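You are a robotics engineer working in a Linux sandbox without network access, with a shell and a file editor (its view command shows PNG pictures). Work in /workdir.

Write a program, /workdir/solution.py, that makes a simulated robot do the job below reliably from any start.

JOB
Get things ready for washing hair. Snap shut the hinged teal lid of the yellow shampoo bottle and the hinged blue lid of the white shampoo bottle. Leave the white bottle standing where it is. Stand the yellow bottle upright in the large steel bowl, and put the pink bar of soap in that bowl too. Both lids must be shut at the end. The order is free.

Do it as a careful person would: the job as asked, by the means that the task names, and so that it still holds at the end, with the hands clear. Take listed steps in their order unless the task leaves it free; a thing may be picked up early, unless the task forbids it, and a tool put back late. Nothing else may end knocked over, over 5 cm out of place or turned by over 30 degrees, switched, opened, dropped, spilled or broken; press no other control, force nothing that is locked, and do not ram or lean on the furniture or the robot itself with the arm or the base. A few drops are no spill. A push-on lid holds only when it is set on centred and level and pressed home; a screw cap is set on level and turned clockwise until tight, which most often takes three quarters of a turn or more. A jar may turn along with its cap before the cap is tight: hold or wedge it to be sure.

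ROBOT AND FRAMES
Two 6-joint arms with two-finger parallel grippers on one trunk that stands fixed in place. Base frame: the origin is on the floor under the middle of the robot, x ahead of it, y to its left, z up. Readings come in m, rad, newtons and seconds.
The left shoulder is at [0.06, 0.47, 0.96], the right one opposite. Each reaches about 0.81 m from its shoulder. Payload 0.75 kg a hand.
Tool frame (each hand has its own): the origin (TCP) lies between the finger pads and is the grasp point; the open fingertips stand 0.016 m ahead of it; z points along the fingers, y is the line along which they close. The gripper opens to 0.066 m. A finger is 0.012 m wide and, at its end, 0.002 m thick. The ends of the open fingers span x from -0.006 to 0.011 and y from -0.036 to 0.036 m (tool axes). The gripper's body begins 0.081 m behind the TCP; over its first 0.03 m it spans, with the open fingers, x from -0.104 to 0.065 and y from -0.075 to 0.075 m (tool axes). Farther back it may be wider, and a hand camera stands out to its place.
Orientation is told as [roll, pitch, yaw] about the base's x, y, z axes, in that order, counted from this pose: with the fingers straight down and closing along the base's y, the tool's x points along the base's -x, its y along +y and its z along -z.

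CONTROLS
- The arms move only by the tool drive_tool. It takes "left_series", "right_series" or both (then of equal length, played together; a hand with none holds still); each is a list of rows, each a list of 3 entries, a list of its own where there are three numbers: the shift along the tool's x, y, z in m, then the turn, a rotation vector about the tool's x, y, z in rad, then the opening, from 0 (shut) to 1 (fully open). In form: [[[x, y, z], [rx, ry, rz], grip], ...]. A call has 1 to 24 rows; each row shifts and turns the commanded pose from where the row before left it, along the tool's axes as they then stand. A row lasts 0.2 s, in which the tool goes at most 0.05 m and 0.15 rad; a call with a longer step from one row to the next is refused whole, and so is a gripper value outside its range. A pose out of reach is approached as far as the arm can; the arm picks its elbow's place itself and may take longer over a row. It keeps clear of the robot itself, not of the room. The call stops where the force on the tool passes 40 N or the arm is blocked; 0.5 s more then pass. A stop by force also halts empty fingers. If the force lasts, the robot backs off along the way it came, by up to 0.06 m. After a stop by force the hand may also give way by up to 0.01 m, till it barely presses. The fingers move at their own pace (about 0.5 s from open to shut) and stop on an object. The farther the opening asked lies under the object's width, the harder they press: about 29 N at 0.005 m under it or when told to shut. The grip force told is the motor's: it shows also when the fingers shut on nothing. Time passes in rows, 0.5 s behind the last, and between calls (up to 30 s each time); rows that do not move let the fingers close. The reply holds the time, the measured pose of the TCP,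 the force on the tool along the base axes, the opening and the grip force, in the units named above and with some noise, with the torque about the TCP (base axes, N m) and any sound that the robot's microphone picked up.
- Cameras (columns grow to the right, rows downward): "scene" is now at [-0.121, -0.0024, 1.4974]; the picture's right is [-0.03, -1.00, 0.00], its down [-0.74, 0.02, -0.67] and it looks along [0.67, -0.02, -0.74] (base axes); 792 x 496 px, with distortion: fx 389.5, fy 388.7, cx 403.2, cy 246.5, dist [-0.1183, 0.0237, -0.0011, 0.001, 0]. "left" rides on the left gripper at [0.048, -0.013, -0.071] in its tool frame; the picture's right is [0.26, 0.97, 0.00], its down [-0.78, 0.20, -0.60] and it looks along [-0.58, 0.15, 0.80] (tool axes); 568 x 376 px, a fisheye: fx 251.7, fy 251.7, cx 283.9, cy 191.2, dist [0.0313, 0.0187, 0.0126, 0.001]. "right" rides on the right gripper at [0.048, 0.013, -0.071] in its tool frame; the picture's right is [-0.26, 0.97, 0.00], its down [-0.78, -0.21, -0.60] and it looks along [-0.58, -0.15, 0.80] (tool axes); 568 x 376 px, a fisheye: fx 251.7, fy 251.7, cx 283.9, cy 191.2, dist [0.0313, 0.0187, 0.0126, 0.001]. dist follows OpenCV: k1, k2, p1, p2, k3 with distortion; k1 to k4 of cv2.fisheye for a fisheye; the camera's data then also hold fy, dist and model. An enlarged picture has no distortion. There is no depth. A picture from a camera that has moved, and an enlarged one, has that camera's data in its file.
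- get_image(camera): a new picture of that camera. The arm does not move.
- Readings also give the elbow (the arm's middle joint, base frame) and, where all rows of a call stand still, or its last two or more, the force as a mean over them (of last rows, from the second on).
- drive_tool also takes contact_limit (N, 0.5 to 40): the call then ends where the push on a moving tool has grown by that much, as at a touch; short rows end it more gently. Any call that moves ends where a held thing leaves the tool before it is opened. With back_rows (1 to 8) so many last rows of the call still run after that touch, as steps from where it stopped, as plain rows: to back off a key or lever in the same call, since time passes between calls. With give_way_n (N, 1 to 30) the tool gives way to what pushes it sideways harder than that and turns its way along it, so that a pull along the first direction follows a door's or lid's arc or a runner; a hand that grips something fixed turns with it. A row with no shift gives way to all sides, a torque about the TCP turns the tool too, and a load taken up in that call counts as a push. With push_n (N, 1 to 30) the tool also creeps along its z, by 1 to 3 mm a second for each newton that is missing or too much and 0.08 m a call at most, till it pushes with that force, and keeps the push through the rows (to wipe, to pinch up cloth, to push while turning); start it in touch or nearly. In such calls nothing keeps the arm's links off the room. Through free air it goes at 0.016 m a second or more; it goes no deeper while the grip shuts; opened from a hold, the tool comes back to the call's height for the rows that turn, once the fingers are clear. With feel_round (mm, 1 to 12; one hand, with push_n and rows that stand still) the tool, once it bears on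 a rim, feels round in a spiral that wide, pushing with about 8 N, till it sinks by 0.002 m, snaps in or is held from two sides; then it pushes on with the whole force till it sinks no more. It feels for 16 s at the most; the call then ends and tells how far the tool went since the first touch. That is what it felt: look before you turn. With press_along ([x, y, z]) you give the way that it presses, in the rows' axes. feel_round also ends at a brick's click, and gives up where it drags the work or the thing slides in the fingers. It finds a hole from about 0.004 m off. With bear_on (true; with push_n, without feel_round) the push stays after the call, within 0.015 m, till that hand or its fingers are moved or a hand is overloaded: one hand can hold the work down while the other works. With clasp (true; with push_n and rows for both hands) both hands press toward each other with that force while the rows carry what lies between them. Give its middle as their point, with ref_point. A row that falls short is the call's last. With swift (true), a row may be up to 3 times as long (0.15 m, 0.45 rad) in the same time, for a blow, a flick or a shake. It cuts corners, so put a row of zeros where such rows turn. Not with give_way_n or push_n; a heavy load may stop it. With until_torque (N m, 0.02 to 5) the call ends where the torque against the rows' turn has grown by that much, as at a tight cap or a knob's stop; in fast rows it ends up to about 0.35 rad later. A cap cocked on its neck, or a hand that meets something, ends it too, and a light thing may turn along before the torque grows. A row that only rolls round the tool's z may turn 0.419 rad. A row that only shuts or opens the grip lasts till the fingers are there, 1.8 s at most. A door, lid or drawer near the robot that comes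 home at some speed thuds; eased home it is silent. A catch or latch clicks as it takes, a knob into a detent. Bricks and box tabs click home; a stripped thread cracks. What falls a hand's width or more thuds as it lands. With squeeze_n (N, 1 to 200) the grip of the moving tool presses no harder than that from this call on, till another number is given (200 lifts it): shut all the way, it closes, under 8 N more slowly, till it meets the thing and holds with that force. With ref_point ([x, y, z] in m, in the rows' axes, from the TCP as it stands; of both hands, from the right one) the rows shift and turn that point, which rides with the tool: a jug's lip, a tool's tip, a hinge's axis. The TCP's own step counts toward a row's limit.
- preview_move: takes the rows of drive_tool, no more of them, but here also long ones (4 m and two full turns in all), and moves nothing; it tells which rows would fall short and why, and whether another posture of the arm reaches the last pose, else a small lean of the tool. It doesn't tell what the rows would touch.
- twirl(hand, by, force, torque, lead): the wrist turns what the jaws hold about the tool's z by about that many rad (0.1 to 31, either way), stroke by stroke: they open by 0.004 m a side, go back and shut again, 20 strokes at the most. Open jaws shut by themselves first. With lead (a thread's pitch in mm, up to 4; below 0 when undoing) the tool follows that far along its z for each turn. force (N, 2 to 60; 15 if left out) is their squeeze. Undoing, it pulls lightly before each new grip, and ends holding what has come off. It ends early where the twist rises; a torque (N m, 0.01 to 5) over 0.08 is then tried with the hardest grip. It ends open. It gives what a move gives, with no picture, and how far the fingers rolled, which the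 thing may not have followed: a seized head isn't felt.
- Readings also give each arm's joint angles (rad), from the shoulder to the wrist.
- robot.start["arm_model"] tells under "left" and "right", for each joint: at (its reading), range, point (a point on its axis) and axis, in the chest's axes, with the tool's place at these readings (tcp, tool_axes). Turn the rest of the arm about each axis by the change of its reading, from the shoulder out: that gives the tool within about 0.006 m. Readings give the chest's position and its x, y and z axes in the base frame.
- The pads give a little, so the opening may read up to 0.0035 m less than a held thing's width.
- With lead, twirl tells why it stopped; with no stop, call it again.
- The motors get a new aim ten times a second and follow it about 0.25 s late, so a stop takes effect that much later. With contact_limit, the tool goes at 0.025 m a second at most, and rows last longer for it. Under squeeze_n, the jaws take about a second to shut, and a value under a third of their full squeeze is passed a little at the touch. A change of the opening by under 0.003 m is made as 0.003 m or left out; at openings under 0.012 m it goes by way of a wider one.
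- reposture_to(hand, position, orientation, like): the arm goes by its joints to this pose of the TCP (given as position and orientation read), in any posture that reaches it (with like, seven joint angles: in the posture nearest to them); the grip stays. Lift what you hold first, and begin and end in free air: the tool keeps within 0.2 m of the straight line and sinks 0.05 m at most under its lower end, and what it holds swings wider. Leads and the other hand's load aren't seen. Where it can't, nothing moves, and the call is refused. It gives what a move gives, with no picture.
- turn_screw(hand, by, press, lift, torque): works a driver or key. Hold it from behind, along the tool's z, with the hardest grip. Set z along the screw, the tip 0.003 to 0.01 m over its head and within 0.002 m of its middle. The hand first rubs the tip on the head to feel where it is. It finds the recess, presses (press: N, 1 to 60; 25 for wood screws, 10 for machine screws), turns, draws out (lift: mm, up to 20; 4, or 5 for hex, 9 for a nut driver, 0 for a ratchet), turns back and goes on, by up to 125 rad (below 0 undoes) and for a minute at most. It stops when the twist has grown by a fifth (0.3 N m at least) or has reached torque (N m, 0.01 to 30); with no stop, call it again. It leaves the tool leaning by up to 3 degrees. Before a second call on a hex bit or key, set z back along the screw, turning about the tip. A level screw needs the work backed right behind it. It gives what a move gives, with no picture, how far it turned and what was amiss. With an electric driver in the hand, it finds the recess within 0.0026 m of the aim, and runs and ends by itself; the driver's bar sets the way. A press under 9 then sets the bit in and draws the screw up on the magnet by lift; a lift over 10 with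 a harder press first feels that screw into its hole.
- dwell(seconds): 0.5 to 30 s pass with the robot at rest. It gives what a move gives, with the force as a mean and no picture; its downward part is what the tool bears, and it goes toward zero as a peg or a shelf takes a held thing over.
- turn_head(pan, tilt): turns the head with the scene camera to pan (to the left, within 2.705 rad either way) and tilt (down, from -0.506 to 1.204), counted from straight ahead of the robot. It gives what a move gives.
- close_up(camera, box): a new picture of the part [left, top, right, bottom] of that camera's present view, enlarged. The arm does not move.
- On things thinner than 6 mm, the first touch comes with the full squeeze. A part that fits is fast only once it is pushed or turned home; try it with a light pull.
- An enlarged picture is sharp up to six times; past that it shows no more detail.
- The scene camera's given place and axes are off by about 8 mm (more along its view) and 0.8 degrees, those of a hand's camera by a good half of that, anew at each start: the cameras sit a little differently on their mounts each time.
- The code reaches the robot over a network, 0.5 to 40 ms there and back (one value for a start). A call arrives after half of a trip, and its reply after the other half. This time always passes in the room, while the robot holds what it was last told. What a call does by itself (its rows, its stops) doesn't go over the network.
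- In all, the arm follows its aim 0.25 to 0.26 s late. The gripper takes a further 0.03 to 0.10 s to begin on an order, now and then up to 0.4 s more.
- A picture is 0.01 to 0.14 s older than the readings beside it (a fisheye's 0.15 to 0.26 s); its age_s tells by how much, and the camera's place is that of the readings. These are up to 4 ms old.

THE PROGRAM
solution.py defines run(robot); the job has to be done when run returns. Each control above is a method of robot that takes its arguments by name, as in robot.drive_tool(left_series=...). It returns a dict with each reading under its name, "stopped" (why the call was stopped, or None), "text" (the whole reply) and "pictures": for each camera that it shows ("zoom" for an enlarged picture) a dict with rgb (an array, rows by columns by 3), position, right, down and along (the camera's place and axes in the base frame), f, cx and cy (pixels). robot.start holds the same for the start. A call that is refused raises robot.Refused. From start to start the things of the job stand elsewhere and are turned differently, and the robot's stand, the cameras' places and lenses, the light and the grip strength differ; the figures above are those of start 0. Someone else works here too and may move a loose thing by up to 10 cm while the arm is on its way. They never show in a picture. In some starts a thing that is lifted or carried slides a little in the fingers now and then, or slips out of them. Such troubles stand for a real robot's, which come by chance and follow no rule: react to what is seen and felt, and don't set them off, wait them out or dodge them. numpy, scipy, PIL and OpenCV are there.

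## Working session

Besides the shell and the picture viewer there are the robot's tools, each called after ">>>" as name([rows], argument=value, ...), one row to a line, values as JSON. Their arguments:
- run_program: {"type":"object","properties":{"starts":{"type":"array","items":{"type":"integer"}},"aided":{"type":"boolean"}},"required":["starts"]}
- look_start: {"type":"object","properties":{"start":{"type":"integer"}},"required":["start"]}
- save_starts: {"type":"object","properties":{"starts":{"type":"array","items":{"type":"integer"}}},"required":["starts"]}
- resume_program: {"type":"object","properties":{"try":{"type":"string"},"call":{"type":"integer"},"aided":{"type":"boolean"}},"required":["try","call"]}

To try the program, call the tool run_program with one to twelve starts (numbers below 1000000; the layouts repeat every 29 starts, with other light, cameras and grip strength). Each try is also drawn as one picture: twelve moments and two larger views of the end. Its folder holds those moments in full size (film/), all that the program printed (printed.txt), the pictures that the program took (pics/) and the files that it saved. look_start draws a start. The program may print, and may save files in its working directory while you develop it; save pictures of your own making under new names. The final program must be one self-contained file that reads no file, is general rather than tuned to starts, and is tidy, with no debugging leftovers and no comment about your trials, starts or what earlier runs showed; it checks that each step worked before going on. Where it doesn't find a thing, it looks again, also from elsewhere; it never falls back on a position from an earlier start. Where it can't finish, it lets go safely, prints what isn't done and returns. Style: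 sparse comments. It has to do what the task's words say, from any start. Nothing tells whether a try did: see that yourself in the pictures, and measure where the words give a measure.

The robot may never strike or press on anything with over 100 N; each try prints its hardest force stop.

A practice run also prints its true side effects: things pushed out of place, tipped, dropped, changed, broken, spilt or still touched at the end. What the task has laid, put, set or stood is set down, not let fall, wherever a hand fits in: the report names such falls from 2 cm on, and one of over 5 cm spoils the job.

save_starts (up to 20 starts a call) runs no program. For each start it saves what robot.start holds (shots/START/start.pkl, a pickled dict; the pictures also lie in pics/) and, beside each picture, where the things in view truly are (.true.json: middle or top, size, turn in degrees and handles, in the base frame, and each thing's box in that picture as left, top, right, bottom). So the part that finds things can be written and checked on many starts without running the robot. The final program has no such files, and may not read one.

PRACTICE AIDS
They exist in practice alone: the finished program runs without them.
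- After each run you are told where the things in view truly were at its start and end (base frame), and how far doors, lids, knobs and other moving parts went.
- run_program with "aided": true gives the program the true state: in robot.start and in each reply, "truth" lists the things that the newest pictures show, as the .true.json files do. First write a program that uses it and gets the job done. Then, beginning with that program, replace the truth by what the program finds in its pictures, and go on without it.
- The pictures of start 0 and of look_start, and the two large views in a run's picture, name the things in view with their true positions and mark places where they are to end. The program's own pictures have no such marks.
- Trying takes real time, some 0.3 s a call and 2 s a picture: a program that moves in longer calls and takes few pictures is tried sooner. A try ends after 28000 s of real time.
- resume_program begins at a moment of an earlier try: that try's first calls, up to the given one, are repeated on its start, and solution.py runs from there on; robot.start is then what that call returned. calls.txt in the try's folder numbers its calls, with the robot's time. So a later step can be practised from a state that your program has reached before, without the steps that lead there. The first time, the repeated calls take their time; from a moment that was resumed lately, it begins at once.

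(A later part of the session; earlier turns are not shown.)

>>> run_program(starts=[232,261,290,241,218,225,229], aided=true)

```text
start 232: the program ran to its end; ended at 355 s after 285 calls; force stops 0; side effects: shampoo tipped; shampoo on the floor; shampoo was dropped, not set down; picture: runs/048_start232/film.png
truly, at the start (base frame, m): shampoo bottle flip lid middle [0.552, -0.24, 1.066], turned to 100.0 degrees (shut 0.0, open 150.0); junior shampoo bottle flip lid middle [0.493, 0.345, 1.064], turned to 110.0 degrees (shut 0.0, open 150.0); junior shampoo bottle middle [0.516, 0.323, 0.947], turned 46.0 degrees; steel mixing bowl middle [0.521, -0.005, 0.912], turned 83.0 degrees; bar of soap middle [0.481, 0.228, 0.865], turned -165.0 degrees; shampoo bottle middle [0.58, -0.24, 0.947], turned 90.0 degrees
truly, at the end (base frame, m): shampoo bottle flip lid middle [0.58, -0.24, 1.05], turned to -0.0 degrees (shut 0.0, open 150.0); junior shampoo bottle flip lid middle [0.608, 0.895, 0.022], turned to 0.0 degrees (shut 0.0, open 150.0); junior shampoo bottle middle [0.709, 0.877, 0.022], turned 80.0 degrees; steel mixing bowl middle [0.52, -0.005, 0.912], turned 84.0 degrees; bar of soap middle [0.508, -0.029, 0.869], turned -28.0 degrees
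truly, parts that move: shampoo bottle flip lid turns from 0 (shut) to 150 (open) degrees: 100 at the start, -0 to 100 on the way, -0 at the end; junior shampoo bottle flip lid turns from 0 (shut) to 150 (open) degrees: 110 at the start, -0 to 110 on the way, 0 at the end; right table drawer slides from 0 (shut) to 320 (open) mm: 0 at the start, 0 to 0 on the way, 0 at the end; right bulb wall of the blue bottle slides from 0 (shut) to 4 (open) mm: -0 at the start, -0 to -0 on the way, -0 at the end; left bulb wall of the blue bottle slides from 0 (shut) to 4 (open) mm: -0 at the start, -0 to -0 on the way, -0 at the end; left table drawer slides from 0 (shut) to 320 (open) mm: 0 at the start, 0 to 0 on the way, 0 at the end; left bulb wall of the serum bottle slides from 0 (shut) to 4 (open) mm: -0 at the start, -0 to -0 on the way, -0 at the end; right bulb wall of the serum bottle slides from 0 (shut) to 4 (open) mm: -0 at the start, -0 to -0 on the way, -0 at the end
Trouble: the left hand missed the soap
Trouble: the left arm did not get there: stopped in row 10 (left hand): the held thing left the tool; the commanded pose is now the measured one
Trouble: the left hand does not see the yellow bottle
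Trouble: the yellow bottle does not come down freely on the floor of the bowl
Not done: stand the yellow bottle in the bowl

start 261: the program ran to its end; ended at 255 s after 198 calls; force stops 0; side effects: none; picture: runs/048_start261/film.png
truly, at the start (base frame, m): shampoo bottle flip lid middle [0.552, -0.24, 1.066], turned to 100.0 degrees (shut 0.0, open 150.0); junior shampoo bottle flip lid middle [0.493, 0.345, 1.064], turned to 110.0 degrees (shut 0.0, open 150.0); junior shampoo bottle middle [0.516, 0.323, 0.947], turned 46.0 degrees; steel mixing bowl middle [0.521, -0.005, 0.912], turned 83.0 degrees; bar of soap middle [0.481, 0.228, 0.865], turned -165.0 degrees; shampoo bottle middle [0.58, -0.24, 0.947], turned 90.0 degrees
truly, at the end (base frame, m): shampoo bottle flip lid middle [0.58, -0.24, 1.05], turned to -0.0 degrees (shut 0.0, open 150.0); junior shampoo bottle flip lid middle [0.541, 0.014, 1.054], turned to -0.0 degrees (shut 0.0, open 150.0); junior shampoo bottle middle [0.542, 0.014, 0.951], turned -45.0 degrees; steel mixing bowl middle [0.521, -0.005, 0.912], turned 83.0 degrees; bar of soap middle [0.51, -0.029, 0.869], turned -32.0 degrees
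truly, parts that move: shampoo bottle flip lid turns from 0 (shut) to 150 (open) degrees: 100 at the start, -0 to 100 on the way, -0 at the end; junior shampoo bottle flip lid turns from 0 (shut) to 150 (open) degrees: 110 at the start, -0 to 110 on the way, -0 at the end; right table drawer slides from 0 (shut) to 320 (open) mm: 0 at the start, 0 to 0 on the way, 0 at the end; right bulb wall of the blue bottle slides from 0 (shut) to 4 (open) mm: -0 at the start, -0 to -0 on the way, -0 at the end; left bulb wall of the blue bottle slides from 0 (shut) to 4 (open) mm: -0 at the start, -0 to -0 on the way, -0 at the end; left table drawer slides from 0 (shut) to 320 (open) mm: 0 at the start, 0 to 0 on the way, 0 at the end; left bulb wall of the serum bottle slides from 0 (shut) to 4 (open) mm: -0 at the start, -0 to -0 on the way, -0 at the end; right bulb wall of the serum bottle slides from 0 (shut) to 4 (open) mm: -0 at the start, -0 to -0 on the way, -0 at the end
Trouble: the left hand missed the soap
Trouble: the left hand does not see the soap
Done.

start 290: the program ran to its end; ended at 320 s after 250 calls; force stops 5, the hardest at 40 N; side effects: none; picture: runs/048_start290/film.png
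truly, at the start (base frame, m): shampoo bottle flip lid middle [0.552, -0.24, 1.066], turned to 100.0 degrees (shut 0.0, open 150.0); junior shampoo bottle flip lid middle [0.493, 0.345, 1.064], turned to 110.0 degrees (shut 0.0, open 150.0); junior shampoo bottle middle [0.516, 0.323, 0.947], turned 46.0 degrees; steel mixing bowl middle [0.521, -0.005, 0.912], turned 83.0 degrees; bar of soap middle [0.481, 0.228, 0.865], turned -165.0 degrees; shampoo bottle middle [0.58, -0.24, 0.947], turned 90.0 degrees
truly, at the end (base frame, m): shampoo bottle flip lid middle [0.58, -0.24, 1.05], turned to -0.0 degrees (shut 0.0, open 150.0); junior shampoo bottle flip lid middle [0.543, 0.026, 1.054], turned to -0.0 degrees (shut 0.0, open 150.0); junior shampoo bottle middle [0.543, 0.025, 0.951], turned 133.0 degrees; steel mixing bowl middle [0.52, 0.0, 0.912], turned 84.0 degrees; bar of soap middle [0.517, -0.02, 0.869], turned 141.0 degrees
truly, parts that move: shampoo bottle flip lid turns from 0 (shut) to 150 (open) degrees: 100 at the start, -0 to 100 on the way, -0 at the end; junior shampoo bottle flip lid turns from 0 (shut) to 150 (open) degrees: 110 at the start, -0 to 110 on the way, -0 at the end; right table drawer slides from 0 (shut) to 320 (open) mm: 0 at the start, 0 to 0 on the way, 0 at the end; left bulb wall of the blue bottle slides from 0 (shut) to 4 (open) mm: -0 at the start, -0 to -0 on the way, -0 at the end; left table drawer slides from 0 (shut) to 320 (open) mm: 0 at the start, 0 to 0 on the way, 0 at the end; left bulb wall of the serum bottle slides from 0 (shut) to 4 (open) mm: -0 at the start, -0 to -0 on the way, -0 at the end; right bulb wall of the blue bottle slides from 0 (shut) to 4 (open) mm: -0 at the start, -0 to -0 on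 the way, -0 at the end
Trouble: placed
Trouble: the left hand missed the soap
Trouble: the left arm did not get there: stopped in row 3 (left hand): the force on the tool passed its limit at 40 N (the readings are from after the stop); the commanded pose is now the measured one
Trouble: the left arm did not get there: stopped in row 4 (left hand): the force on the tool passed its limit at 40 N (the readings are from after the stop); the commanded pose is now the measured one
Trouble: the left arm cannot reach there
Trouble: there is no safe way to stand the yellow bottle in the bowl
Trouble: there is no safe way to stand the yellow bottle in the bowl
Trouble: there is no safe way to stand the yellow bottle in the bowl
Trouble: there is no safe way to stand the yellow bottle in the bowl
Done.

start 241: the program ran to its end; ended at 181 s after 138 calls; force stops 0; side effects: none; picture: runs/048_start241/film.png
truly, at the start (base frame, m): shampoo bottle flip lid middle [0.552, -0.24, 1.066], turned to 100.0 degrees (shut 0.0, open 150.0); junior shampoo bottle flip lid middle [0.604, 0.301, 1.064], turned to 110.0 degrees (shut 0.0, open 150.0); junior shampoo bottle middle [0.629, 0.32, 0.947], turned 127.0 degrees; steel mixing bowl middle [0.522, -0.029, 0.912], turned 95.0 degrees; bar of soap middle [0.478, 0.181, 0.865], turned -175.0 degrees; shampoo bottle middle [0.58, -0.24, 0.947], turned 90.0 degrees
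truly, at the end (base frame, m): shampoo bottle flip lid middle [0.58, -0.24, 1.05], turned to -0.0 degrees (shut 0.0, open 150.0); junior shampoo bottle flip lid middle [0.515, -0.056, 1.054], turned to -0.0 degrees (shut 0.0, open 150.0); junior shampoo bottle middle [0.514, -0.056, 0.951], turned 127.0 degrees; steel mixing bowl middle [0.528, -0.039, 0.912], turned 91.0 degrees; bar of soap middle [0.552, -0.021, 0.869], turned 125.0 degrees
truly, parts that move: shampoo bottle flip lid turns from 0 (shut) to 150 (open) degrees: 100 at the start, -0 to 100 on the way, -0 at the end; junior shampoo bottle flip lid turns from 0 (shut) to 150 (open) degrees: 110 at the start, -0 to 110 on the way, -0 at the end; right table drawer slides from 0 (shut) to 320 (open) mm: 0 at the start, 0 to 0 on the way, 0 at the end; right bulb wall of the blue bottle slides from 0 (shut) to 4 (open) mm: -0 at the start, -0 to -0 on the way, -0 at the end; left bulb wall of the blue bottle slides from 0 (shut) to 4 (open) mm: -0 at the start, -0 to -0 on the way, -0 at the end; left table drawer slides from 0 (shut) to 320 (open) mm: 0 at the start, 0 to 0 on the way, 0 at the end; left bulb wall of the serum bottle slides from 0 (shut) to 4 (open) mm: -0 at the start, -0 to -0 on the way, -0 at the end; right bulb wall of the serum bottle slides from 0 (shut) to 4 (open) mm: -0 at the start, -0 to -0 on the way, -0 at the end
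Trouble: placed
Done.

start 218: the program ran to its end; ended at 244 s after 168 calls; force stops 0; side effects: none; picture: runs/048_start218/film.png
truly, at the start (base frame, m): shampoo bottle flip lid middle [0.502, -0.24, 1.066], turned to 100.0 degrees (shut 0.0, open 150.0); junior shampoo bottle flip lid middle [0.55, 0.17, 1.064], turned to 110.0 degrees (shut 0.0, open 150.0); junior shampoo bottle middle [0.575, 0.189, 0.947], turned 128.0 degrees; steel mixing bowl middle [0.52, 0.0, 0.912], turned -90.0 degrees; bar of soap middle [0.434, 0.206, 0.865], turned -119.0 degrees; shampoo bottle middle [0.53, -0.24, 0.947], turned 90.0 degrees
truly, at the end (base frame, m): shampoo bottle flip lid middle [0.53, -0.24, 1.05], turned to -0.0 degrees (shut 0.0, open 150.0); junior shampoo bottle flip lid middle [0.497, -0.008, 1.054], turned to -0.0 degrees (shut 0.0, open 150.0); junior shampoo bottle middle [0.497, -0.008, 0.951], turned 145.0 degrees; steel mixing bowl middle [0.522, -0.002, 0.912], turned -92.0 degrees; bar of soap middle [0.542, 0.02, 0.869], turned -42.0 degrees
truly, parts that move: shampoo bottle flip lid turns from 0 (shut) to 150 (open) degrees: 100 at the start, -0 to 100 on the way, -0 at the end; junior shampoo bottle flip lid turns from 0 (shut) to 150 (open) degrees: 110 at the start, -0 to 110 on the way, -0 at the end; right table drawer slides from 0 (shut) to 320 (open) mm: 0 at the start, 0 to 0 on the way, 0 at the end; right bulb wall of the blue bottle slides from 0 (shut) to 4 (open) mm: -0 at the start, -0 to -0 on the way, -0 at the end; left bulb wall of the blue bottle slides from 0 (shut) to 4 (open) mm: -0 at the start, -0 to -0 on the way, -0 at the end; left table drawer slides from 0 (shut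) to 320 (open) mm: 0 at the start, 0 to 0 on the way, 0 at the end
Trouble: placed
Trouble: the left hand missed the soap
Trouble: the left hand missed the soap
Done.

start 225: the program ran to its end; ended at 288 s after 204 calls; force stops 0; side effects: none; picture: runs/048_start225/film.png
truly, at the start (base frame, m): shampoo bottle flip lid middle [0.602, -0.34, 1.066], turned to 100.0 degrees (shut 0.0, open 150.0); junior shampoo bottle flip lid middle [0.546, 0.238, 1.064], turned to 110.0 degrees (shut 0.0, open 150.0); junior shampoo bottle middle [0.568, 0.26, 0.947], turned 135.0 degrees; steel mixing bowl middle [0.561, -0.099, 0.912], turned -14.0 degrees; bar of soap middle [0.49, 0.145, 0.865], turned -112.0 degrees
truly, at the end (base frame, m): shampoo bottle flip lid middle [0.63, -0.34, 1.05], turned to -0.0 degrees (shut 0.0, open 150.0); junior shampoo bottle flip lid middle [0.545, -0.084, 1.054], turned to -0.0 degrees (shut 0.0, open 150.0); junior shampoo bottle middle [0.544, -0.084, 0.951], turned 48.0 degrees; steel mixing bowl middle [0.561, -0.099, 0.912], turned -14.0 degrees; bar of soap middle [0.585, -0.115, 0.869], turned 55.0 degrees
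truly, parts that move: shampoo bottle flip lid turns from 0 (shut) to 150 (open) degrees: 100 at the start, -0 to 100 on the way, -0 at the end; junior shampoo bottle flip lid turns from 0 (shut) to 150 (open) degrees: 110 at the start, -0 to 110 on the way, -0 at the end; right table drawer slides from 0 (shut) to 320 (open) mm: 0 at the start, 0 to 0 on the way, 0 at the end; left bulb wall of the blue bottle slides from 0 (shut) to 4 (open) mm: -0 at the start, -0 to -0 on the way, -0 at the end; left table drawer slides from 0 (shut) to 320 (open) mm: 0 at the start, 0 to 0 on the way, 0 at the end; left bulb wall of the serum bottle slides from 0 (shut) to 4 (open) mm: -0 at the start, -0 to -0 on the way, -0 at the end; right bulb wall of the serum bottle slides from 0 (shut) to 4 (open) mm: -0 at the start, -0 to -0 on the way, -0 at the end; right bulb wall of the blue bottle slides from 0 (shut) to 4 (open) mm: -0 at the start, -0 to -0 on the way, -0 at the end
Trouble: placed
Trouble: the left hand missed the soap
Trouble: the left hand missed the soap
Trouble: the right arm did not get there: it fell short
Done.

start 229: the program ran to its end; ended at 185 s after 137 calls; force stops 1, the hardest at 49 N; side effects: none; picture: runs/048_start229/film.png
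truly, at the start (base frame, m): shampoo bottle flip lid middle [0.502, -0.24, 1.066], turned to 100.0 degrees (shut 0.0, open 150.0); junior shampoo bottle flip lid middle [0.462, 0.314, 1.064], turned to 110.0 degrees (shut 0.0, open 150.0); junior shampoo bottle middle [0.489, 0.331, 0.947], turned 122.0 degrees; steel mixing bowl middle [0.476, 0.009, 0.912], turned -179.0 degrees; bar of soap middle [0.466, 0.228, 0.865], turned 155.0 degrees; shampoo bottle middle [0.53, -0.24, 0.947], turned 90.0 degrees
truly, at the end (base frame, m): shampoo bottle flip lid middle [0.53, -0.24, 1.05], turned to -0.0 degrees (shut 0.0, open 150.0); junior shampoo bottle flip lid middle [0.462, -0.008, 1.054], turned to -0.0 degrees (shut 0.0, open 150.0); junior shampoo bottle middle [0.462, -0.008, 0.951], turned 129.0 degrees; steel mixing bowl middle [0.479, 0.008, 0.912], turned -179.0 degrees; bar of soap middle [0.504, 0.021, 0.869], turned 118.0 degrees
truly, parts that move: shampoo bottle flip lid turns from 0 (shut) to 150 (open) degrees: 100 at the start, -0 to 100 on the way, -0 at the end; junior shampoo bottle flip lid turns from 0 (shut) to 150 (open) degrees: 110 at the start, -0 to 110 on the way, -0 at the end; right table drawer slides from 0 (shut) to 320 (open) mm: 0 at the start, 0 to 0 on the way, 0 at the end; left bulb wall of the blue bottle slides from 0 (shut) to 4 (open) mm: -0 at the start, -0 to -0 on the way, -0 at the end; right bulb wall of the blue bottle slides from 0 (shut) to 4 (open) mm: -0 at the start, -0 to -0 on the way, -0 at the end; left table drawer slides from 0 (shut) to 320 (open) mm: 0 at the start, 0 to 0 on the way, 0 at the end; left bulb wall of the serum bottle slides from 0 (shut) to 4 (open) mm: -0 at the start, -0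 to -0 on the way, -0 at the end
Trouble: the left arm did not get there: stopped in row 2 (left hand): the force on the tool passed its limit at 49 N (the readings are from after the stop); the commanded pose is now the measured one
Done.
```

```bash
cd /workdir; ls; ls dev; cat dev/show.sh; ls -d */ | head; ls runs 2>/dev/null | tail -20
```

```text
dev
m.png
pics
runs
shots
solution.py
start0
summ.py
a_head.py
an3.py
an6.py
an_drift.py
an_final.py
an_lid.py
an_moved.py
an_open.py
an_q.py
an_slip.py
an_snap.py
an_stand.py
an_tau.py
an_yaw.py
b_arm.py
bad.pkl
build.sh
c_view.py
clean_v1.py
cols.py
d_shapes.py
dbg.py
dbg_proj.py
e1.py
e2.py
e3.py
e4.py
e5.py
e6.py
e7.py
e8.py
e_eyes.py
ed.py
f_job.py
finger.pkl
fitbowl.py
fitfinger.py
fitfinger2.py
fitshape.py
fitshape2.py
fitshape3.py
g_run.py
lay.py
lib0.py
load.pkl
mk_load.py
mk_place.py
mont.py
offline.py
old_b_arm.py
old_dbg.py
show.sh
t2.py
t_167.py
t_all.py
t_bottle.py
t_bowl.py
t_dark.py
t_dark2.py
t_edge.py
t_find.py
t_find2.py
t_fit.py
t_lay.py
t_load.py
t_load2.py
t_mask.py
t_meet.py
t_meet2.py
t_meet3.py
t_meet4.py
t_moved.py
t_plan.py
t_plot.py
t_right.py
t_rim.py
t_route.py
t_scene.py
t_shove.py
t_side.py
t_side2.py
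t_soap.py
t_spot.py
t_stand.py
t_yaw.py
unused.py
x_hook.py
x_lean.py
x_place.py
x_press.py
x_right.py
x_sweep.py
#!/bin/sh
# show.sh run pattern count
awk "/$2/{f=1} f" /workdir/runs/$1/log.txt | sed 's/err \[[^]]*\] [0-9.]*d F/F/; s/dq.*op/op/; s/  */ /g; s/\[ /[/g' | cut -c1-${4:-170} | head -$3
dev/
pics/
runs/
shots/
start0/
045_start206
045_start208
045_start221
045_start236
045_start265
046_start167
046_start203
046_start212
046_start216
046_start217
047_start13
047_start14
047_start8
048_start218
048_start225
048_start229
048_start232
048_start241
048_start261
048_start290
```

```bash
cd /workdir/dev; cat a_head.py; cat f_job.py
```

```text
"""Snap both shampoo lids shut, then put the soap and the yellow bottle into the steel bowl."""
from collections import Counter, namedtuple
from contextlib import suppress
from functools import partial
from itertools import product

import cv2
import numpy as np
from scipy.optimize import least_squares
from scipy.spatial import cKDTree
from scipy.spatial.transform import Rotation

X, Y, UP = np.eye(3)
DOWN_POSE = np.diag([-1.0, 1.0, -1.0])
TABLE = 0.85
BOWL_FLOOR = TABLE + 0.004
RIM = TABLE + 0.125
BOTTLE_HEIGHT = 0.195
OPENING = 0.066
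WRIST = 0.2
REACH = 0.588
LOADED_REACH = 0.576
FALLEN = 0.35
HANDOVER_COST = 0.9
LIDDED = ("white bottle", "yellow bottle")
TRIES = 5

Pose = namedtuple("Pose", "p R lid", defaults=[0.0])


class Trouble(Exception):
    """A step that cannot be carried out as things stand."""


class ForceStop(Trouble):
    """A move that the force limit cut short."""


def norm(v):
    return np.linalg.norm(v, axis=-1)


def unit(v):
    return np.asarray(v, float) / norm(v)[..., None]


def rot(v):
    return cv2.Rodrigues(np.asarray(v, float))[0]


def rotvec(R):
    return Rotation.from_matrix(R).as_rotvec()


def heading(azimuth):
    return np.stack([np.cos(azimuth), np.sin(azimuth), 0 * azimuth], -1)


def bearing(v):
    return np.arctan2(v[1], v[0])


def wrap(angle, period=2 * np.pi):
    return (angle + period / 2) % period - period / 2


def aim(azimuth, tilt, roll=0.0):
    """Tool axes for fingers that lean from straight down by tilt towards azimuth."""
    return rot(azimuth * UP) @ rot(-tilt * Y) @ DOWN_POSE @ rot(roll * UP)


def put(points, frame):
    return np.asarray(points) @ frame.R.T + frame.p


def compose(frame, pose):
    return Pose(put(pose.p, frame), frame.R @ pose.R, pose.lid)


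def inverse(pose):
    return Pose(-pose.R.T @ pose.p, pose.R.T)


def shifted(pose, by):
    return pose._replace(p=pose.p + by)


def backed(pose, distance):
    return shifted(pose, -distance * pose.R[:, 2])


def level(pose):
    """The same place and heading, upright."""
    return pose._replace(R=rot(bearing(pose.R[:, 0]) * UP))


def lean(pose):
    return np.arccos(np.clip(pose.R[2, 2], -1, 1))


def hand_at(point, R, local=PAD):
    """The tool pose that brings a point of the hand to a point in the room."""
    return Pose(point - R @ local, R)


def approach(goal, steep=0.0):
    """Poses that lead to a goal along the fingers or, with steep, more from above."""
    back = unit(steep * UP - (1 - steep) * goal.R[:, 2])
    return [shifted(goal, distance * back) for distance in (0.075, 0.03, 0)]


def cheapest(options, what):
    cost, choice = min(options, key=lambda option: option[0], default=(np.inf, None))
    if cost == np.inf:
        raise Trouble(f"there is no safe way to {what}")
    return choice


class Room:
    """The known things as obstacles, for checking and choosing motions."""

    def __init__(self, things, without=()):
        clouds = [surface(name, pose) for name, pose in things.items() if name not in without]
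        self.tree = cKDTree(np.vstack(clouds + [np.zeros(3)]))

    def clearance(self, arm, track, loaded=False):
        gap = 0.06
        points = np.vstack([arm.body, surface(arm.holds, arm.held)[::5]]) if loaded else arm.body
        for q in track:
            tool, _, joints = arm.chain(q)
            gap = min(gap, self.tree.query(put(points, tool), distance_upper_bound=0.06)[0].min(),
                      self.tree.query(np.linspace(joints[2], joints[4], 10), distance_upper_bound=0.1)[0].min() - 0.045,
                      put(arm.body[arm.body[:, 2] < -0.03], tool)[:, 2].min() - TABLE,
                      (joints[4] - arm.shoulder) @ heading(-arm.sign * q[0]) - 0.08)
        return gap

    def cost(self, arm, way, margin):
        """How awkward it is to drive through way; infinite if out of reach or too near anything."""
        excess = max(map(arm.stretch, way)) - REACH
        q = arm.posture(way[0]) if excess < 0.006 else None
        if q is None:
            return np.inf
        try:
            track = np.array([q] + arm.straight(way[1:], q, 0.03, 0.2))
        except Trouble:
            return np.inf
        gap, bend = self.clearance(arm, track), np.abs(track[:, 4]).min()
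        if gap < margin:
            return np.inf
        return (65 * max(0, margin + 0.018 - gap) + 2 * max(0, 0.35 - bend) + 25 * max(0, 0.2 - bend)
                + 0.3 * np.ptp(track[:, 3]) + 2 * max(0, 0.85 - track[:, 2].min())
                + max(0, np.abs(track[:, 3:]).max() - 2.0) + 100 * max(0, excess + 0.01))

    def route(self, arm, q):
        """A track by the joints to q, raised or led round as far as the things require."""
        wanted = min(0.05, self.clearance(arm, [arm.q, q], arm.holds) - 0.004)
        routes = []
        for lift, corner in product((0, 0.12, 0.25, 0.4, 0.6), range(3)):
            first, last = [end - np.clip(end[1] + 0.5, 0, lift) * np.eye(6)[1] for end in (arm.q, q)]
            via = [[], [np.r_[last[0], first[1:]]], [np.r_[first[0], last[1:]]]][corner]
            track = arm.jointwise([first, *via, last, q], 0.028 if arm.holds else 0.04)
            gaps = [self.clearance(arm, [posture], arm.holds) for posture in track]
            # Far from its ends, a track has to keep a wider berth.
            tight = sum(gap < 0.035 for gap in gaps)
            routes.append((100 * max(0, wanted - min(gaps)) + 0.1 * tight + 0.03 * len(track), min(gaps), track))
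            if min(gaps) >= wanted and not tight:
                break
        _, gap, track = min(routes, key=lambda route: route[0])
        if gap < min(wanted, 0.01):
            raise Trouble(f"the {arm.side} arm has no clear way")
        return track

    def travel(self, arm, goal):
        """Go to a distant pose; into a narrow place, straight down from above."""
        q = arm.posture(goal)
        if q is None:
            raise Trouble(f"the {arm.side} arm cannot reach there")
        ending, gap = [q], self.clearance(arm, [q], arm.holds)
        if gap < 0.025 and norm(goal.p - arm.pose.p) > 0.15:
            with suppress(Trouble):
                rise = arm.straight([arm.reachable(shifted(goal, 0.1 * UP))], q, 0.02)
                if self.clearance(arm, rise, arm.holds) > gap - 0.002:
                    ending = rise[::-1] + ending
        arm.follow(self.route(arm, ending[0]) + ending[1:])
        if norm(arm.pose.p - goal.p) > 0.01 or norm(rotvec(arm.pose.R @ goal.R.T)) > 0.06:
            arm.move(goal)


class Job:
    def __init__(self, robot):
        self.robot = robot
        self.left, self.right = self.arms = Arm(robot, "left"), Arm(robot, "right")
        self.eyes = Eyes(robot, self.arms)
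        self.things = self.eyes.things
        self.missing, self.tries, self.attempt = [], Counter(), 0

    def room(self, *without):
        return Room(self.things, without)

    def other(self, arm):
        return self.right if arm is self.left else self.left

    def nearer_arm(self, name):
        return min(self.arms, key=lambda arm: norm(self.things[name].p - arm.shoulder))

    def park(self, arm):
        goal = Pose(np.array([0.25, 0.52 * arm.sign, 1.2]), aim(0, 0))
        if norm(arm.pose.p - goal.p) > 0.02:
            self.room().travel(arm, goal)

    def close_in(self, arm, name, way_for, plan=tuple):
        """Drive through the first three poses of a way to a thing, measuring it before each move; returns the way."""
        for _ in range(2):
            choice = plan()
            self.room().travel(arm, way_for(self.things[name], *choice)[0])
            way = way_for(self.eyes.look(arm, name, 0.04), *choice)
            if max(map(arm.stretch, way)) < REACH + 0.008:
                break
        arm.move(way[1], step=0.015, within=0.003)
        way = way_for(self.eyes.look(arm, name, 0.015), *choice)
        arm.move(way[2], step=0.015, within=0.003)
        return way

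    # The lids

    @staticmethod
    def sweep_way(bottle, azimuth, tilt, higher=0.0):
        """Poses in which the open hand's rear finger swings the lid over.

        The bottle tips easily, so the finger slides up the lid until that stands upright and only then sinks.
        """
        bottle = level(bottle)
        off = wrap(azimuth - bearing(bottle.R[:, 0]))
        side = -1 if off > 0 else 1
        R = aim(azimuth, tilt, side * 0.35 * abs(np.sin(off)))
        corner = np.array([np.interp(R[:, 0] @ bottle.R[:, 0], [-0.15, 0.1], [0, 0.009]), -side * OPENING / 2, 0.016])
        past = np.interp(abs(off), [0.8, 2.2], [0, 0.016]) * heading(azimuth)
        near_edge = side * np.interp(abs(off), [1.4, 1.85], [0, 0.016])
        way = [hand_at(put(HINGE + [ahead, near_edge, height + higher], bottle) + past, R, corner)
               for ahead, height in ((-0.032, 0.007), (-0.008, 0.03), (0, 0.033), (0.008, 0.032), (0.017, 0.027),
                                     (0.026, 0.021))]
        return approach(way[0]) + way[1:]

    def plan_sweep(self, arm, name):
        bottle = self.things[name]
        lid_open, lid_shut = self.room(), Room({**self.things, name: bottle._replace(lid=0)})
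        options = []
        for swing, tilt in product(np.radians(np.arange(-100, 101, 10)), np.radians([55, 66])):
            azimuth = arm.azimuth(bottle.p) + swing
            off = abs(wrap(azimuth - bearing(bottle.R[:, 0])))
            if off < 2.3:
                way = self.sweep_way(bottle, azimuth, tilt)
                cost = lid_open.cost(arm, way[:3], 0.004) + lid_shut.cost(arm, way[2:], 0.003)
                options.append((cost + 0.25 * swing ** 2 + 0.5 * off ** 2, (azimuth, tilt)))
        return cheapest(options, f"swing the {name}'s lid")

    def sweep(self, arm, name):
        way_for = partial(self.sweep_way, higher=(0, 0.004, -0.004)[self.attempt % 3])
        way = self.close_in(arm, name, way_for, partial(self.plan_sweep, arm, name))[2:]
        if self.things[name].lid < 0.6:
            raise Trouble(f"the {name}'s lid has swung over already")
        self.eyes.snapped.discard(name)
        self.eyes.swung.add(name)
        arm.move(*way[1:4], step=0.007 * (1 + self.attempt), touching=True)
        midway = self.eyes.sight(arm, name)
        tipping = norm((midway.p - self.things[name].p)[:2]) > 0.008
        if midway.lid > (1.15 if tipping else 1.4):
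            arm.move(*way[2::-1], step=0.006)
            raise Trouble(f"the {name}'s lid does not follow the finger")
        arm.move(*way[4:], step=0.007)
        arm.move(shifted(backed(arm.pose, 0.025), 0.03 * UP))
        self.things[name] = self.things[name]._replace(lid=0.3)

    @staticmethod
    def press_way(bottle, R, lever):
        ready, touch = [hand_at(put(HINGE + [ahead, 0, height], level(bottle)), R, np.array([0.009, 0, 0.016]))
                        for ahead, height in ((0.026, 0.032), (lever, 0.016))]
        return [shifted(ready, 0.03 * UP - 0.04 * heading(bearing(R[:, 2]))), ready, touch]

    def plan_press(self, arm, name):
        bottle, others = self.things[name], self.room(name)
        options = []
        for swing, tilt in product(np.radians([0, -20, 20]), np.radians([25, 33, 41, 49, 57])):
            R = aim(arm.azimuth(bottle.p) + swing, tilt)
            options.append((others.cost(arm, self.press_way(bottle, R, 0.035), 0.015) + abs(swing) + tilt, R))
        return cheapest(options, f"press the {name}'s lid")

    def press(self, arm, name):
        R, lever = self.plan_press(arm, name), (0.036, 0.038, 0.033)[self.attempt % 3]
        self.room().travel(arm, self.press_way(self.things[name], R, lever)[0])
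        if self.eyes.look(arm, name, 0.04).lid > 0.65 + 0.08 * self.attempt:
            raise Trouble(f"the {name}'s lid has not swung over")
        arm.grip = 0.0
        arm.move(self.press_way(self.things[name], R, lever)[1], step=0.01, within=0.002)
        above, _, touch = self.press_way(self.eyes.look(arm, name, 0.015), R, lever)
        arm.move(touch, step=0.005, touching=True)
        step = 0.004 * min(1 + self.attempt, 3)
        with suppress(ForceStop):
            for _ in range(int(0.1 / step)):
                if "click" in arm.heard or arm.pose.p[2] < touch.p[2] - 0.018:
                    break
                # The joints yield under the load; keep the fingertips over their place and the wrist as it was.
                arm.nudge(-step * UP + (0.4 * (touch.p - arm.pose.p) + 0.0001 * arm.force) * [1, 1, 0],
                          0.7 * rotvec(touch.R @ arm.pose.R.T))
        try:
            arm.move(above, step=0.012, touching=True)
            arm.set_grip(1.0)
        finally:
            if "click" in arm.heard:
                self.eyes.snapped.add(name)
                self.eyes.touched[name] = self.things[name] = self.things[name]._replace(lid=0.0)

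    def shut(self, name):
        arm = self.nearer_arm(name)
        arm.heard = ""
        if self.things[name].lid > 0.6:
            self.sweep(arm, name)
        self.press(arm, name)
        if name not in self.eyes.snapped:
            raise Trouble(f"the {name}'s lid did not click")

    # Holding things

    def grasp(self, arm, name):
        arm.set_grip(0.0)
        if abs(arm.opening - GRIP_WIDTH[name]) > 0.006:
            arm.set_grip(1.0)
            raise Trouble(f"the {arm.side} hand missed the {name}")
        arm.holds, arm.held = name, compose(inverse(arm.pose), self.things.pop(name))
        arm.taken_at = arm.pose

    def check_hold(self, arm):
        """Make sure that the thing is still in the hand, and measure how it sits there."""
        if arm.opening < 0.025:
            raise Trouble(f"the {arm.holds} has slipped out of the {arm.side} hand")
        seen = self.eyes.measure(arm, arm.holds, compose(arm.pose, arm.held), (0.008,) * 3 + (0.12,) * 3 + (0.01,))
        arm.held = compose(inverse(arm.pose), seen)

    def release(self, arm):
        arm.set_grip(1.0)
        self.things[arm.holds] = compose(arm.pose, arm.held)
        arm.holds = None

    def let_go(self, arm):
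        """Release a thing that has been set down. A finger could hook it, so centre them and draw them out level."""
        name = arm.holds
        self.release(arm)
        with suppress(Trouble):
            thing = self.things[name] = level(self.eyes.measure(arm, name, self.things[name]))
            across = arm.pose.R[:, 1]
            aside = (thing.p - arm.pose.p) @ across
            if name in LIDDED and aside * (across @ thing.R[:, 0]) > 0.005:
                # The lid's tab bears on a finger, and comes free over its upper edge.
                arm.move(shifted(arm.pose, -0.02 * UP), step=0.005)
            if abs(aside) > 0.004:
                arm.move(shifted(arm.pose, np.clip(aside, -0.008, 0.008) * across), step=0.005)
        back = -arm.pose.R[:, 2]
        if back[2] < 0.7:
            back = unit(back * [1, 1, 0.2])
        arm.move(*[arm.reachable(shifted(arm.pose, far * back + rise * UP))
                   for far, rise in ((0.03, 0), (0.06, 0.04))], step=0.01)
< truncated lines 362-432 >
... self.room(), []
        for back, flip in product((0.019, 0.023, 0.027), (X, Y, UP, 0 * UP)):
            choice = compose(Pose(0, rot(np.pi * flip)), self.plan_takeover(taker, back)[1])
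            taking = compose(giver.held, choice)
            gap = cKDTree(giver.body).query(put(taker.body, taking))[0].min()
            if gap < 0.005 or taking.R[2, 2] > 0:
                continue
            for x, azimuth, roll in product((0.52, 0.48, 0.44), np.radians(np.arange(50, 111, 10)), (-1, 1)):
                place = np.array([x, 0, 1.14])
                give = hand_at(place, aim(-giver.sign * azimuth, np.pi / 2, roll * np.pi / 2), giver.held.p)
                cost = room.cost(giver, approach(give), 0.02) + room.cost(taker, approach(compose(give, taking)), 0.02)
                cost += 0.3 * abs(azimuth - 1.4) + 5 * abs(x - self.things["bowl"].p[0])
                options.append((cost + 150 * max(0, 0.012 - gap) + 70 * (back - 0.019), (give, choice)))
        return min(options, key=lambda option: option[0], default=(np.inf, None))

    def hand_over(self, giver, taker, give, grasp):
        self.room().travel(giver, give)
        self.check_hold(giver)
        self.things["soap"] = compose(giver.pose, giver.held)
        self.close_in(taker, "soap", lambda soap: approach(compose(soap, grasp)))
        self.grasp(taker, "soap")
        taker.taken_at = None
        giver.set_grip(1.0)
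        giver.holds = None
        giver.move(backed(giver.pose, 0.08), step=0.015)
        self.park(giver)
        self.check_hold(taker)

    def lay_way(self, arm):
        goal = cheapest([self.plan_lay(arm, arm.held)], "lay the soap into the bowl")
        top = self.things["bowl"].p[2] + 0.03 - put(SOAP, compose(goal, arm.held))[:, 2].min()
        return [arm.reachable(shifted(goal, rise * UP)) for rise in (top, 0.6 * top, 0.025, 0)]

    def lay_soap(self, arm):
        self.room().travel(arm, self.lay_way(arm)[0])
        self.check_hold(arm)
        self.eyes.check_bowl()
        way = self.lay_way(arm)
        arm.move(*way[:3], step=0.02)
        arm.move(way[3], step=0.007, touching=True)
        self.release(arm)
        arm.move(way[2], step=0.015)
        slack = (0.02, 0.02, 0.004, 0.15, 0.15, 0.4, 0.01)
        with suppress(Trouble):
            self.things["soap"] = self.eyes.measure(arm, "soap", self.things["soap"], slack)
        arm.move(way[1], way[0], step=0.02)

    def deliver_soap(self, arm):
        other, alone = self.other(arm), self.plan_lay(arm, arm.held)[0]
        if self.plan_takeover(other)[0] + HANDOVER_COST < alone:
            cost, meeting = self.plan_meeting(arm, other)
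            if cost < alone:
                self.hand_over(arm, other, *meeting)
                arm = other
        self.lay_soap(arm)

    def take_soap(self):
        arm = self.nearer_arm("soap")
        way = self.close_in(arm, "soap", self.soap_way, partial(self.plan_soap, arm))
        self.grasp(arm, "soap")
        arm.move(arm.reachable(way[0]), step=0.015)
        self.check_hold(arm)
        self.raise_load(arm)
        self.deliver_soap(arm)

    # The yellow bottle

    def stand_way(self, arm, held, swing, side):
        """Poses that lower the bottle beside the soap and shove that aside; and how far it is shoved."""
        bowl = self.things["bowl"]
        R = rot((arm.azimuth(bowl.p) + swing - bearing(held.R[2])) * UP)
        away, entry = side * R[:, 0], 0.0
        if self.eyes.in_bowl("soap"):
            soap = self.things["soap"]
            away = side * heading(bearing(soap.R[:, 0]) + np.pi / 2)
            entry = max(0.0, (soap.p - bowl.p) @ away + 0.036 + (BODY @ R.T @ away).max())
        # The whole foot has to end well within the flat of the floor.
        final, way = min(entry, 0.035 - (BODY[:32] @ R.T @ away).max()), []
        for offset in np.linspace(entry, final, 3):
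            bottle = Pose(bowl.p + offset * away, R)
            way.append(compose(shifted(bottle, rise_needed(put(BODY, bottle), bowl, 0.005) * UP), inverse(held)))
        top = bowl.p[2] + 0.02 + BOTTLE_HEIGHT - compose(way[0], held).p[2]
        above = [arm.reachable(shifted(way[0], part * top * UP), LOADED_REACH) for part in (1, 0.6, 0.25)]
        return above + way, entry - final

    def plan_stand(self, arm, held, room, before):
        options = []
        for swing, side in product(np.radians([0, -12, 12]), (-1, 1)):
            way, shove = self.stand_way(arm, held, swing, side)
            strain = max(0, max(map(arm.stretch, way[3:])) - 0.535)
            drawn_in = norm((way[0].p - way[3].p)[:2])
            cost = room.cost(arm, before + way, 0.008) + 40 * shove + 10 * drawn_in + 15 * strain + 3 * abs(swing)
            options.append((cost, (swing, side)))
        return min(options, key=lambda option: option[0])

    @staticmethod
    def bottle_way(bottle, azimuth, tilt):
        return approach(hand_at(bottle.p - 0.006 * UP, aim(azimuth, tilt)))

    def plan_bottle(self, arm):
        """The grasp of the cap that lets the bottle end broadside to the soap."""
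        bottle, room, options = level(self.things["yellow bottle"]), self.room("yellow bottle"), []
        for swing, tilt in product(np.radians(np.arange(-90, 91, 15)), np.radians([56, 63, 70, 77])):
            choice = arm.azimuth(bottle.p) + swing, tilt
            way = self.bottle_way(bottle, *choice)
            before = way + [self.lifted(arm, way[-1])]
            if room.cost(arm, before, 0.012) < np.inf:
                strain = max(0, arm.stretch(way[-1]) - LOADED_REACH + 0.005)
                cost = self.plan_stand(arm, compose(inverse(way[-1]), bottle), room, before)[0]
                options.append((cost + 0.15 * swing ** 2 + 80 * strain, choice))
        return cheapest(options, "take the yellow bottle")

    def take_bottle(self):
        arm = self.nearer_arm("yellow bottle")
        self.close_in(arm, "yellow bottle", self.bottle_way, partial(self.plan_bottle, arm))
        # The cap's known height shows how far this arm hangs under its readings.
        arm.sag = 0.4 * (self.things["yellow bottle"].p[2] - TABLE - BOTTLE_HEIGHT)
        self.grasp(arm, "yellow bottle")
        arm.move(arm.reachable(shifted(arm.taken_at, 0.02 * UP)), step=0.008)
        self.check_hold(arm)
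        if inverse(arm.held).p[2] > 0.002:
            arm.settle(0.03)
            self.let_go(arm)
            raise Trouble("the yellow bottle slid down in the fingers")
        arm.move(self.lifted(arm, arm.taken_at), step=0.015)
        self.stand_bottle(arm)

    def undo_turn(self, arm, seen, goal):
        """Make up for a turn that the bowl's wall or the soap has given the bottle in the fingers."""
        with suppress(Trouble):
            now = self.eyes.measure(arm, arm.holds, compose(arm.pose, seen), (0.005,) * 3 + (0.1, 0.1, 0.05, 0.01))
            change = compose(compose(seen, inverse(now)), arm.pose)
            if 0.04 < norm(rotvec(change.R)) < 0.25:
                goal, arm.held = compose(goal, change), compose(inverse(change), arm.held)
                arm.move(goal, step=0.004, touching=True)
        return goal

    def stand_bottle(self, arm):
        room = self.room()
        plan = cheapest([self.plan_stand(arm, arm.held, room, [])], "stand the yellow bottle in the bowl")
        top = self.stand_way(arm, arm.held, *plan)[0][0]
        if abs(arm.q[3]) < 2 and room.cost(arm, [arm.reachable(arm.pose), top], 0.008) < 4:
            arm.move(top, step=0.02)
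        else:
            room.travel(arm, top)
        self.check_hold(arm)
        seen = arm.held
        self.eyes.check_bowl()
        self.eyes.measure_load(arm, arm.sag)
        way = self.stand_way(arm, arm.held, *plan)[0]
        arm.move(*way[:3], step=0.015)
        arm.move(way[3], step=0.008)
        with suppress(ForceStop):
            arm.move(*way[4:], step=0.005, touching=True)
        goal = self.undo_turn(arm, seen, way[-1])
        bears = arm.settle(0.03)
        miss = arm.pose.p - goal.p + 0.005 * UP
        if 0.011 < miss[2] < 0.02:
            arm.sag += 0.7 * miss[2]
        if not bears or norm(miss[:2]) > 0.015 or miss[2] > 0.011:
            raise Trouble("the yellow bottle does not come down freely on the floor of the bowl")
        self.let_go(arm)

    @staticmethod
    def righting(bottle, part):
        """The fallen bottle, swung that part of the way up about its foot."""
        axis = bottle.R[:, 2]
        across = unit(np.cross(axis, UP))
        foot = bottle.p - 0.192 * axis + 0.02 * np.cross(axis, across)
        return compose(Pose(foot, rot(part * lean(bottle) * across)), shifted(bottle, -foot))

    def righting_way(self, arm, bottle, first, last, roll):
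        """The hand's poses for that swing; the cap pivots between the fingers where the hand cannot follow."""
        way = [hand_at(put(-0.004 * UP, self.righting(bottle, part)),
                       aim(bearing(bottle.R[:, 2]), first + part * (last - first), roll))
               for part in np.linspace(0, 1, 7)]
        return way[:1] + [arm.reachable(pose, LOADED_REACH) for pose in way[1:]]

    def plan_righting(self):
        bottle, room, options = self.things["yellow bottle"], self.room("yellow bottle"), []
        tilts = np.radians(np.arange(-60, 61, 15))
        for arm, first, last, roll in product(self.arms, tilts, tilts, (0, np.pi)):
            pivot = lean(bottle) + first - last
            if 0 < lean(bottle) + first < 2.2 and -0.2 < pivot < 1.7:
                way = self.righting_way(arm, bottle, first, last, roll)
                dragged = norm(way[-1].p - self.righting(bottle, 1).p)
                cost = room.cost(arm, approach(way[0]) + way[1:], 0.006) + 0.4 * abs(pivot) + 10 * dragged
                options.append((cost, (arm, first, last, roll)))
        return cheapest(options, "stand the yellow bottle up")

    def right_bottle(self):
        """Stand the fallen bottle up on the table."""
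        arm, *plan = self.plan_righting()
        self.close_in(arm, "yellow bottle", lambda bottle: approach(self.righting_way(arm, bottle, *plan)[0]))
        bottle = self.things["yellow bottle"]
        way = self.righting_way(arm, bottle, *plan)
        self.grasp(arm, "yellow bottle")
        arm.taken_at = way[-1]
        arm.held = compose(inverse(way[-1]), self.righting(bottle, 1)._replace(p=put(PAD, way[-1]) + 0.004 * UP))
        inside = "bowl" in self.things and norm((way[-1].p - self.things["bowl"].p)[:2]) < 0.13
        rise = RIM + 0.02 - TABLE if inside else 0.02
        arm.move(*way[1:], arm.reachable(shifted(way[-1], rise * UP), LOADED_REACH), step=0.012)
        self.check_hold(arm)
        for _ in range(2):
            self.eyes.measure_load(arm, 0, 0.3)
            arm.move(arm.reachable(compose(level(compose(arm.pose, arm.held)), inverse(arm.held))), step=0.01)
        if inside:
            arm.taken_at = self.plan_table_spot(arm, arm.pose.R)
            arm.move(self.lifted(arm, arm.taken_at), shifted(arm.taken_at, 0.02 * UP), step=0.015)
        arm.settle(0.05)
        self.let_go(arm)

    # The whole job

    def withdraw(self, arm):
        """Bring a hand into free air after a step has ended or broken off."""
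        if arm.holds and arm.opening < 0.025:
            arm.holds = None
        if arm.holds:
            return self.raise_load(arm)
        if arm.grip < 1:
            arm.set_grip(1.0)
        room = self.room()
        if room.clearance(arm, [arm.q]) < 0.02:
            goals = [arm.reachable(approach(arm.pose, steep)[0]) for steep in (0, 0.5, 1)]
            tracks = [arm.straight([goal], arm.q, 0.012) for goal in goals]
            arm.follow(max(tracks, key=lambda track: sum(room.clearance(arm, [q]) for q in track)))
        self.park(arm)

    def search(self):
        """Look for what is missing with the head turned, then with the hands."""
        for pan in (0.35, -0.35):
            if self.missing:
                self.robot.turn_head(pan=pan, tilt=0.9)
                self.missing = self.eyes.survey(self.missing)
                self.robot.turn_head(pan=0, tilt=0.8)
        for arm in self.arms:
            for x, y, azimuth, tilt in ((0.3, 0.3, 0.0, 0.0), (0.47, 0.33, -1.1, 0.2)):
                if self.missing and not any(other.holds for other in self.arms):
                    lookout = Pose(np.array([x, y * arm.sign, 1.15]), aim(azimuth * arm.sign, tilt))
                    self.room().travel(arm, arm.reachable(lookout, LOADED_REACH))
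                    self.missing = self.eyes.survey(self.missing, arm.side)
            if not arm.holds:
                self.park(arm)

    def take_stock(self):
        for arm in self.arms:
            self.withdraw(arm)
        loads = [arm.holds for arm in self.arms if arm.holds]
        missing = self.eyes.survey([name for name in ("bowl", *LIDDED, "soap") if name not in loads])
        self.missing = [name for name in missing if name == "bowl" or not loads]
        self.search()

    def steps_left(self):
        """What remains to be done: its wording, the things it needs in sight, and how."""
        for arm in self.arms:
            if arm.holds:
                step = self.deliver_soap if arm.holds == "soap" else self.stand_bottle
                return [(f"bring the {arm.holds} into the bowl", ["bowl"], partial(step, arm))]
        steps = [(f"snap the {name}'s lid shut", [name], partial(self.shut, name))
                 for name in LIDDED if self.eyes.lid_open(name)]
        if "soap" in self.missing or not self.eyes.in_bowl("soap"):
            steps.append(("put the soap in the bowl", ["soap", "bowl"], self.take_soap))
        name = "yellow bottle"
        if name in self.missing or not self.eyes.in_bowl(name) or lean(self.things[name]) > 0.12:
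            steps.append(("stand the yellow bottle in the bowl", [name, "bowl"], self.take_bottle))
        return steps

    def put_back(self, arm):
        """Set down on the table what cannot be brought into the bowl."""
        place = arm.taken_at or self.plan_table_spot(arm, aim(0, 0.4))
        with suppress(Trouble):
            self.room().travel(arm, self.lifted(arm, place))
            arm.move(shifted(place, 0.015 * UP), step=0.012)
        arm.settle(arm.pose.p[2] - place.p[2] + 0.025)
        self.let_go(arm)

    def work(self):
        """Take the next step; tells whether there was one that may still succeed."""
        self.take_stock()
        for what, needs, step in self.steps_left():
            if self.tries[what] < TRIES and not set(needs) & set(self.missing):
                self.attempt = self.tries[what]
                self.tries[what] += 1
                if "yellow bottle" in needs and lean(self.things["yellow bottle"]) > FALLEN:
                    step = self.right_bottle
                step()
                return True
        loaded = [arm for arm in self.arms if arm.holds]
        for arm in loaded:
            self.put_back(arm)
        return bool(loaded)
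```

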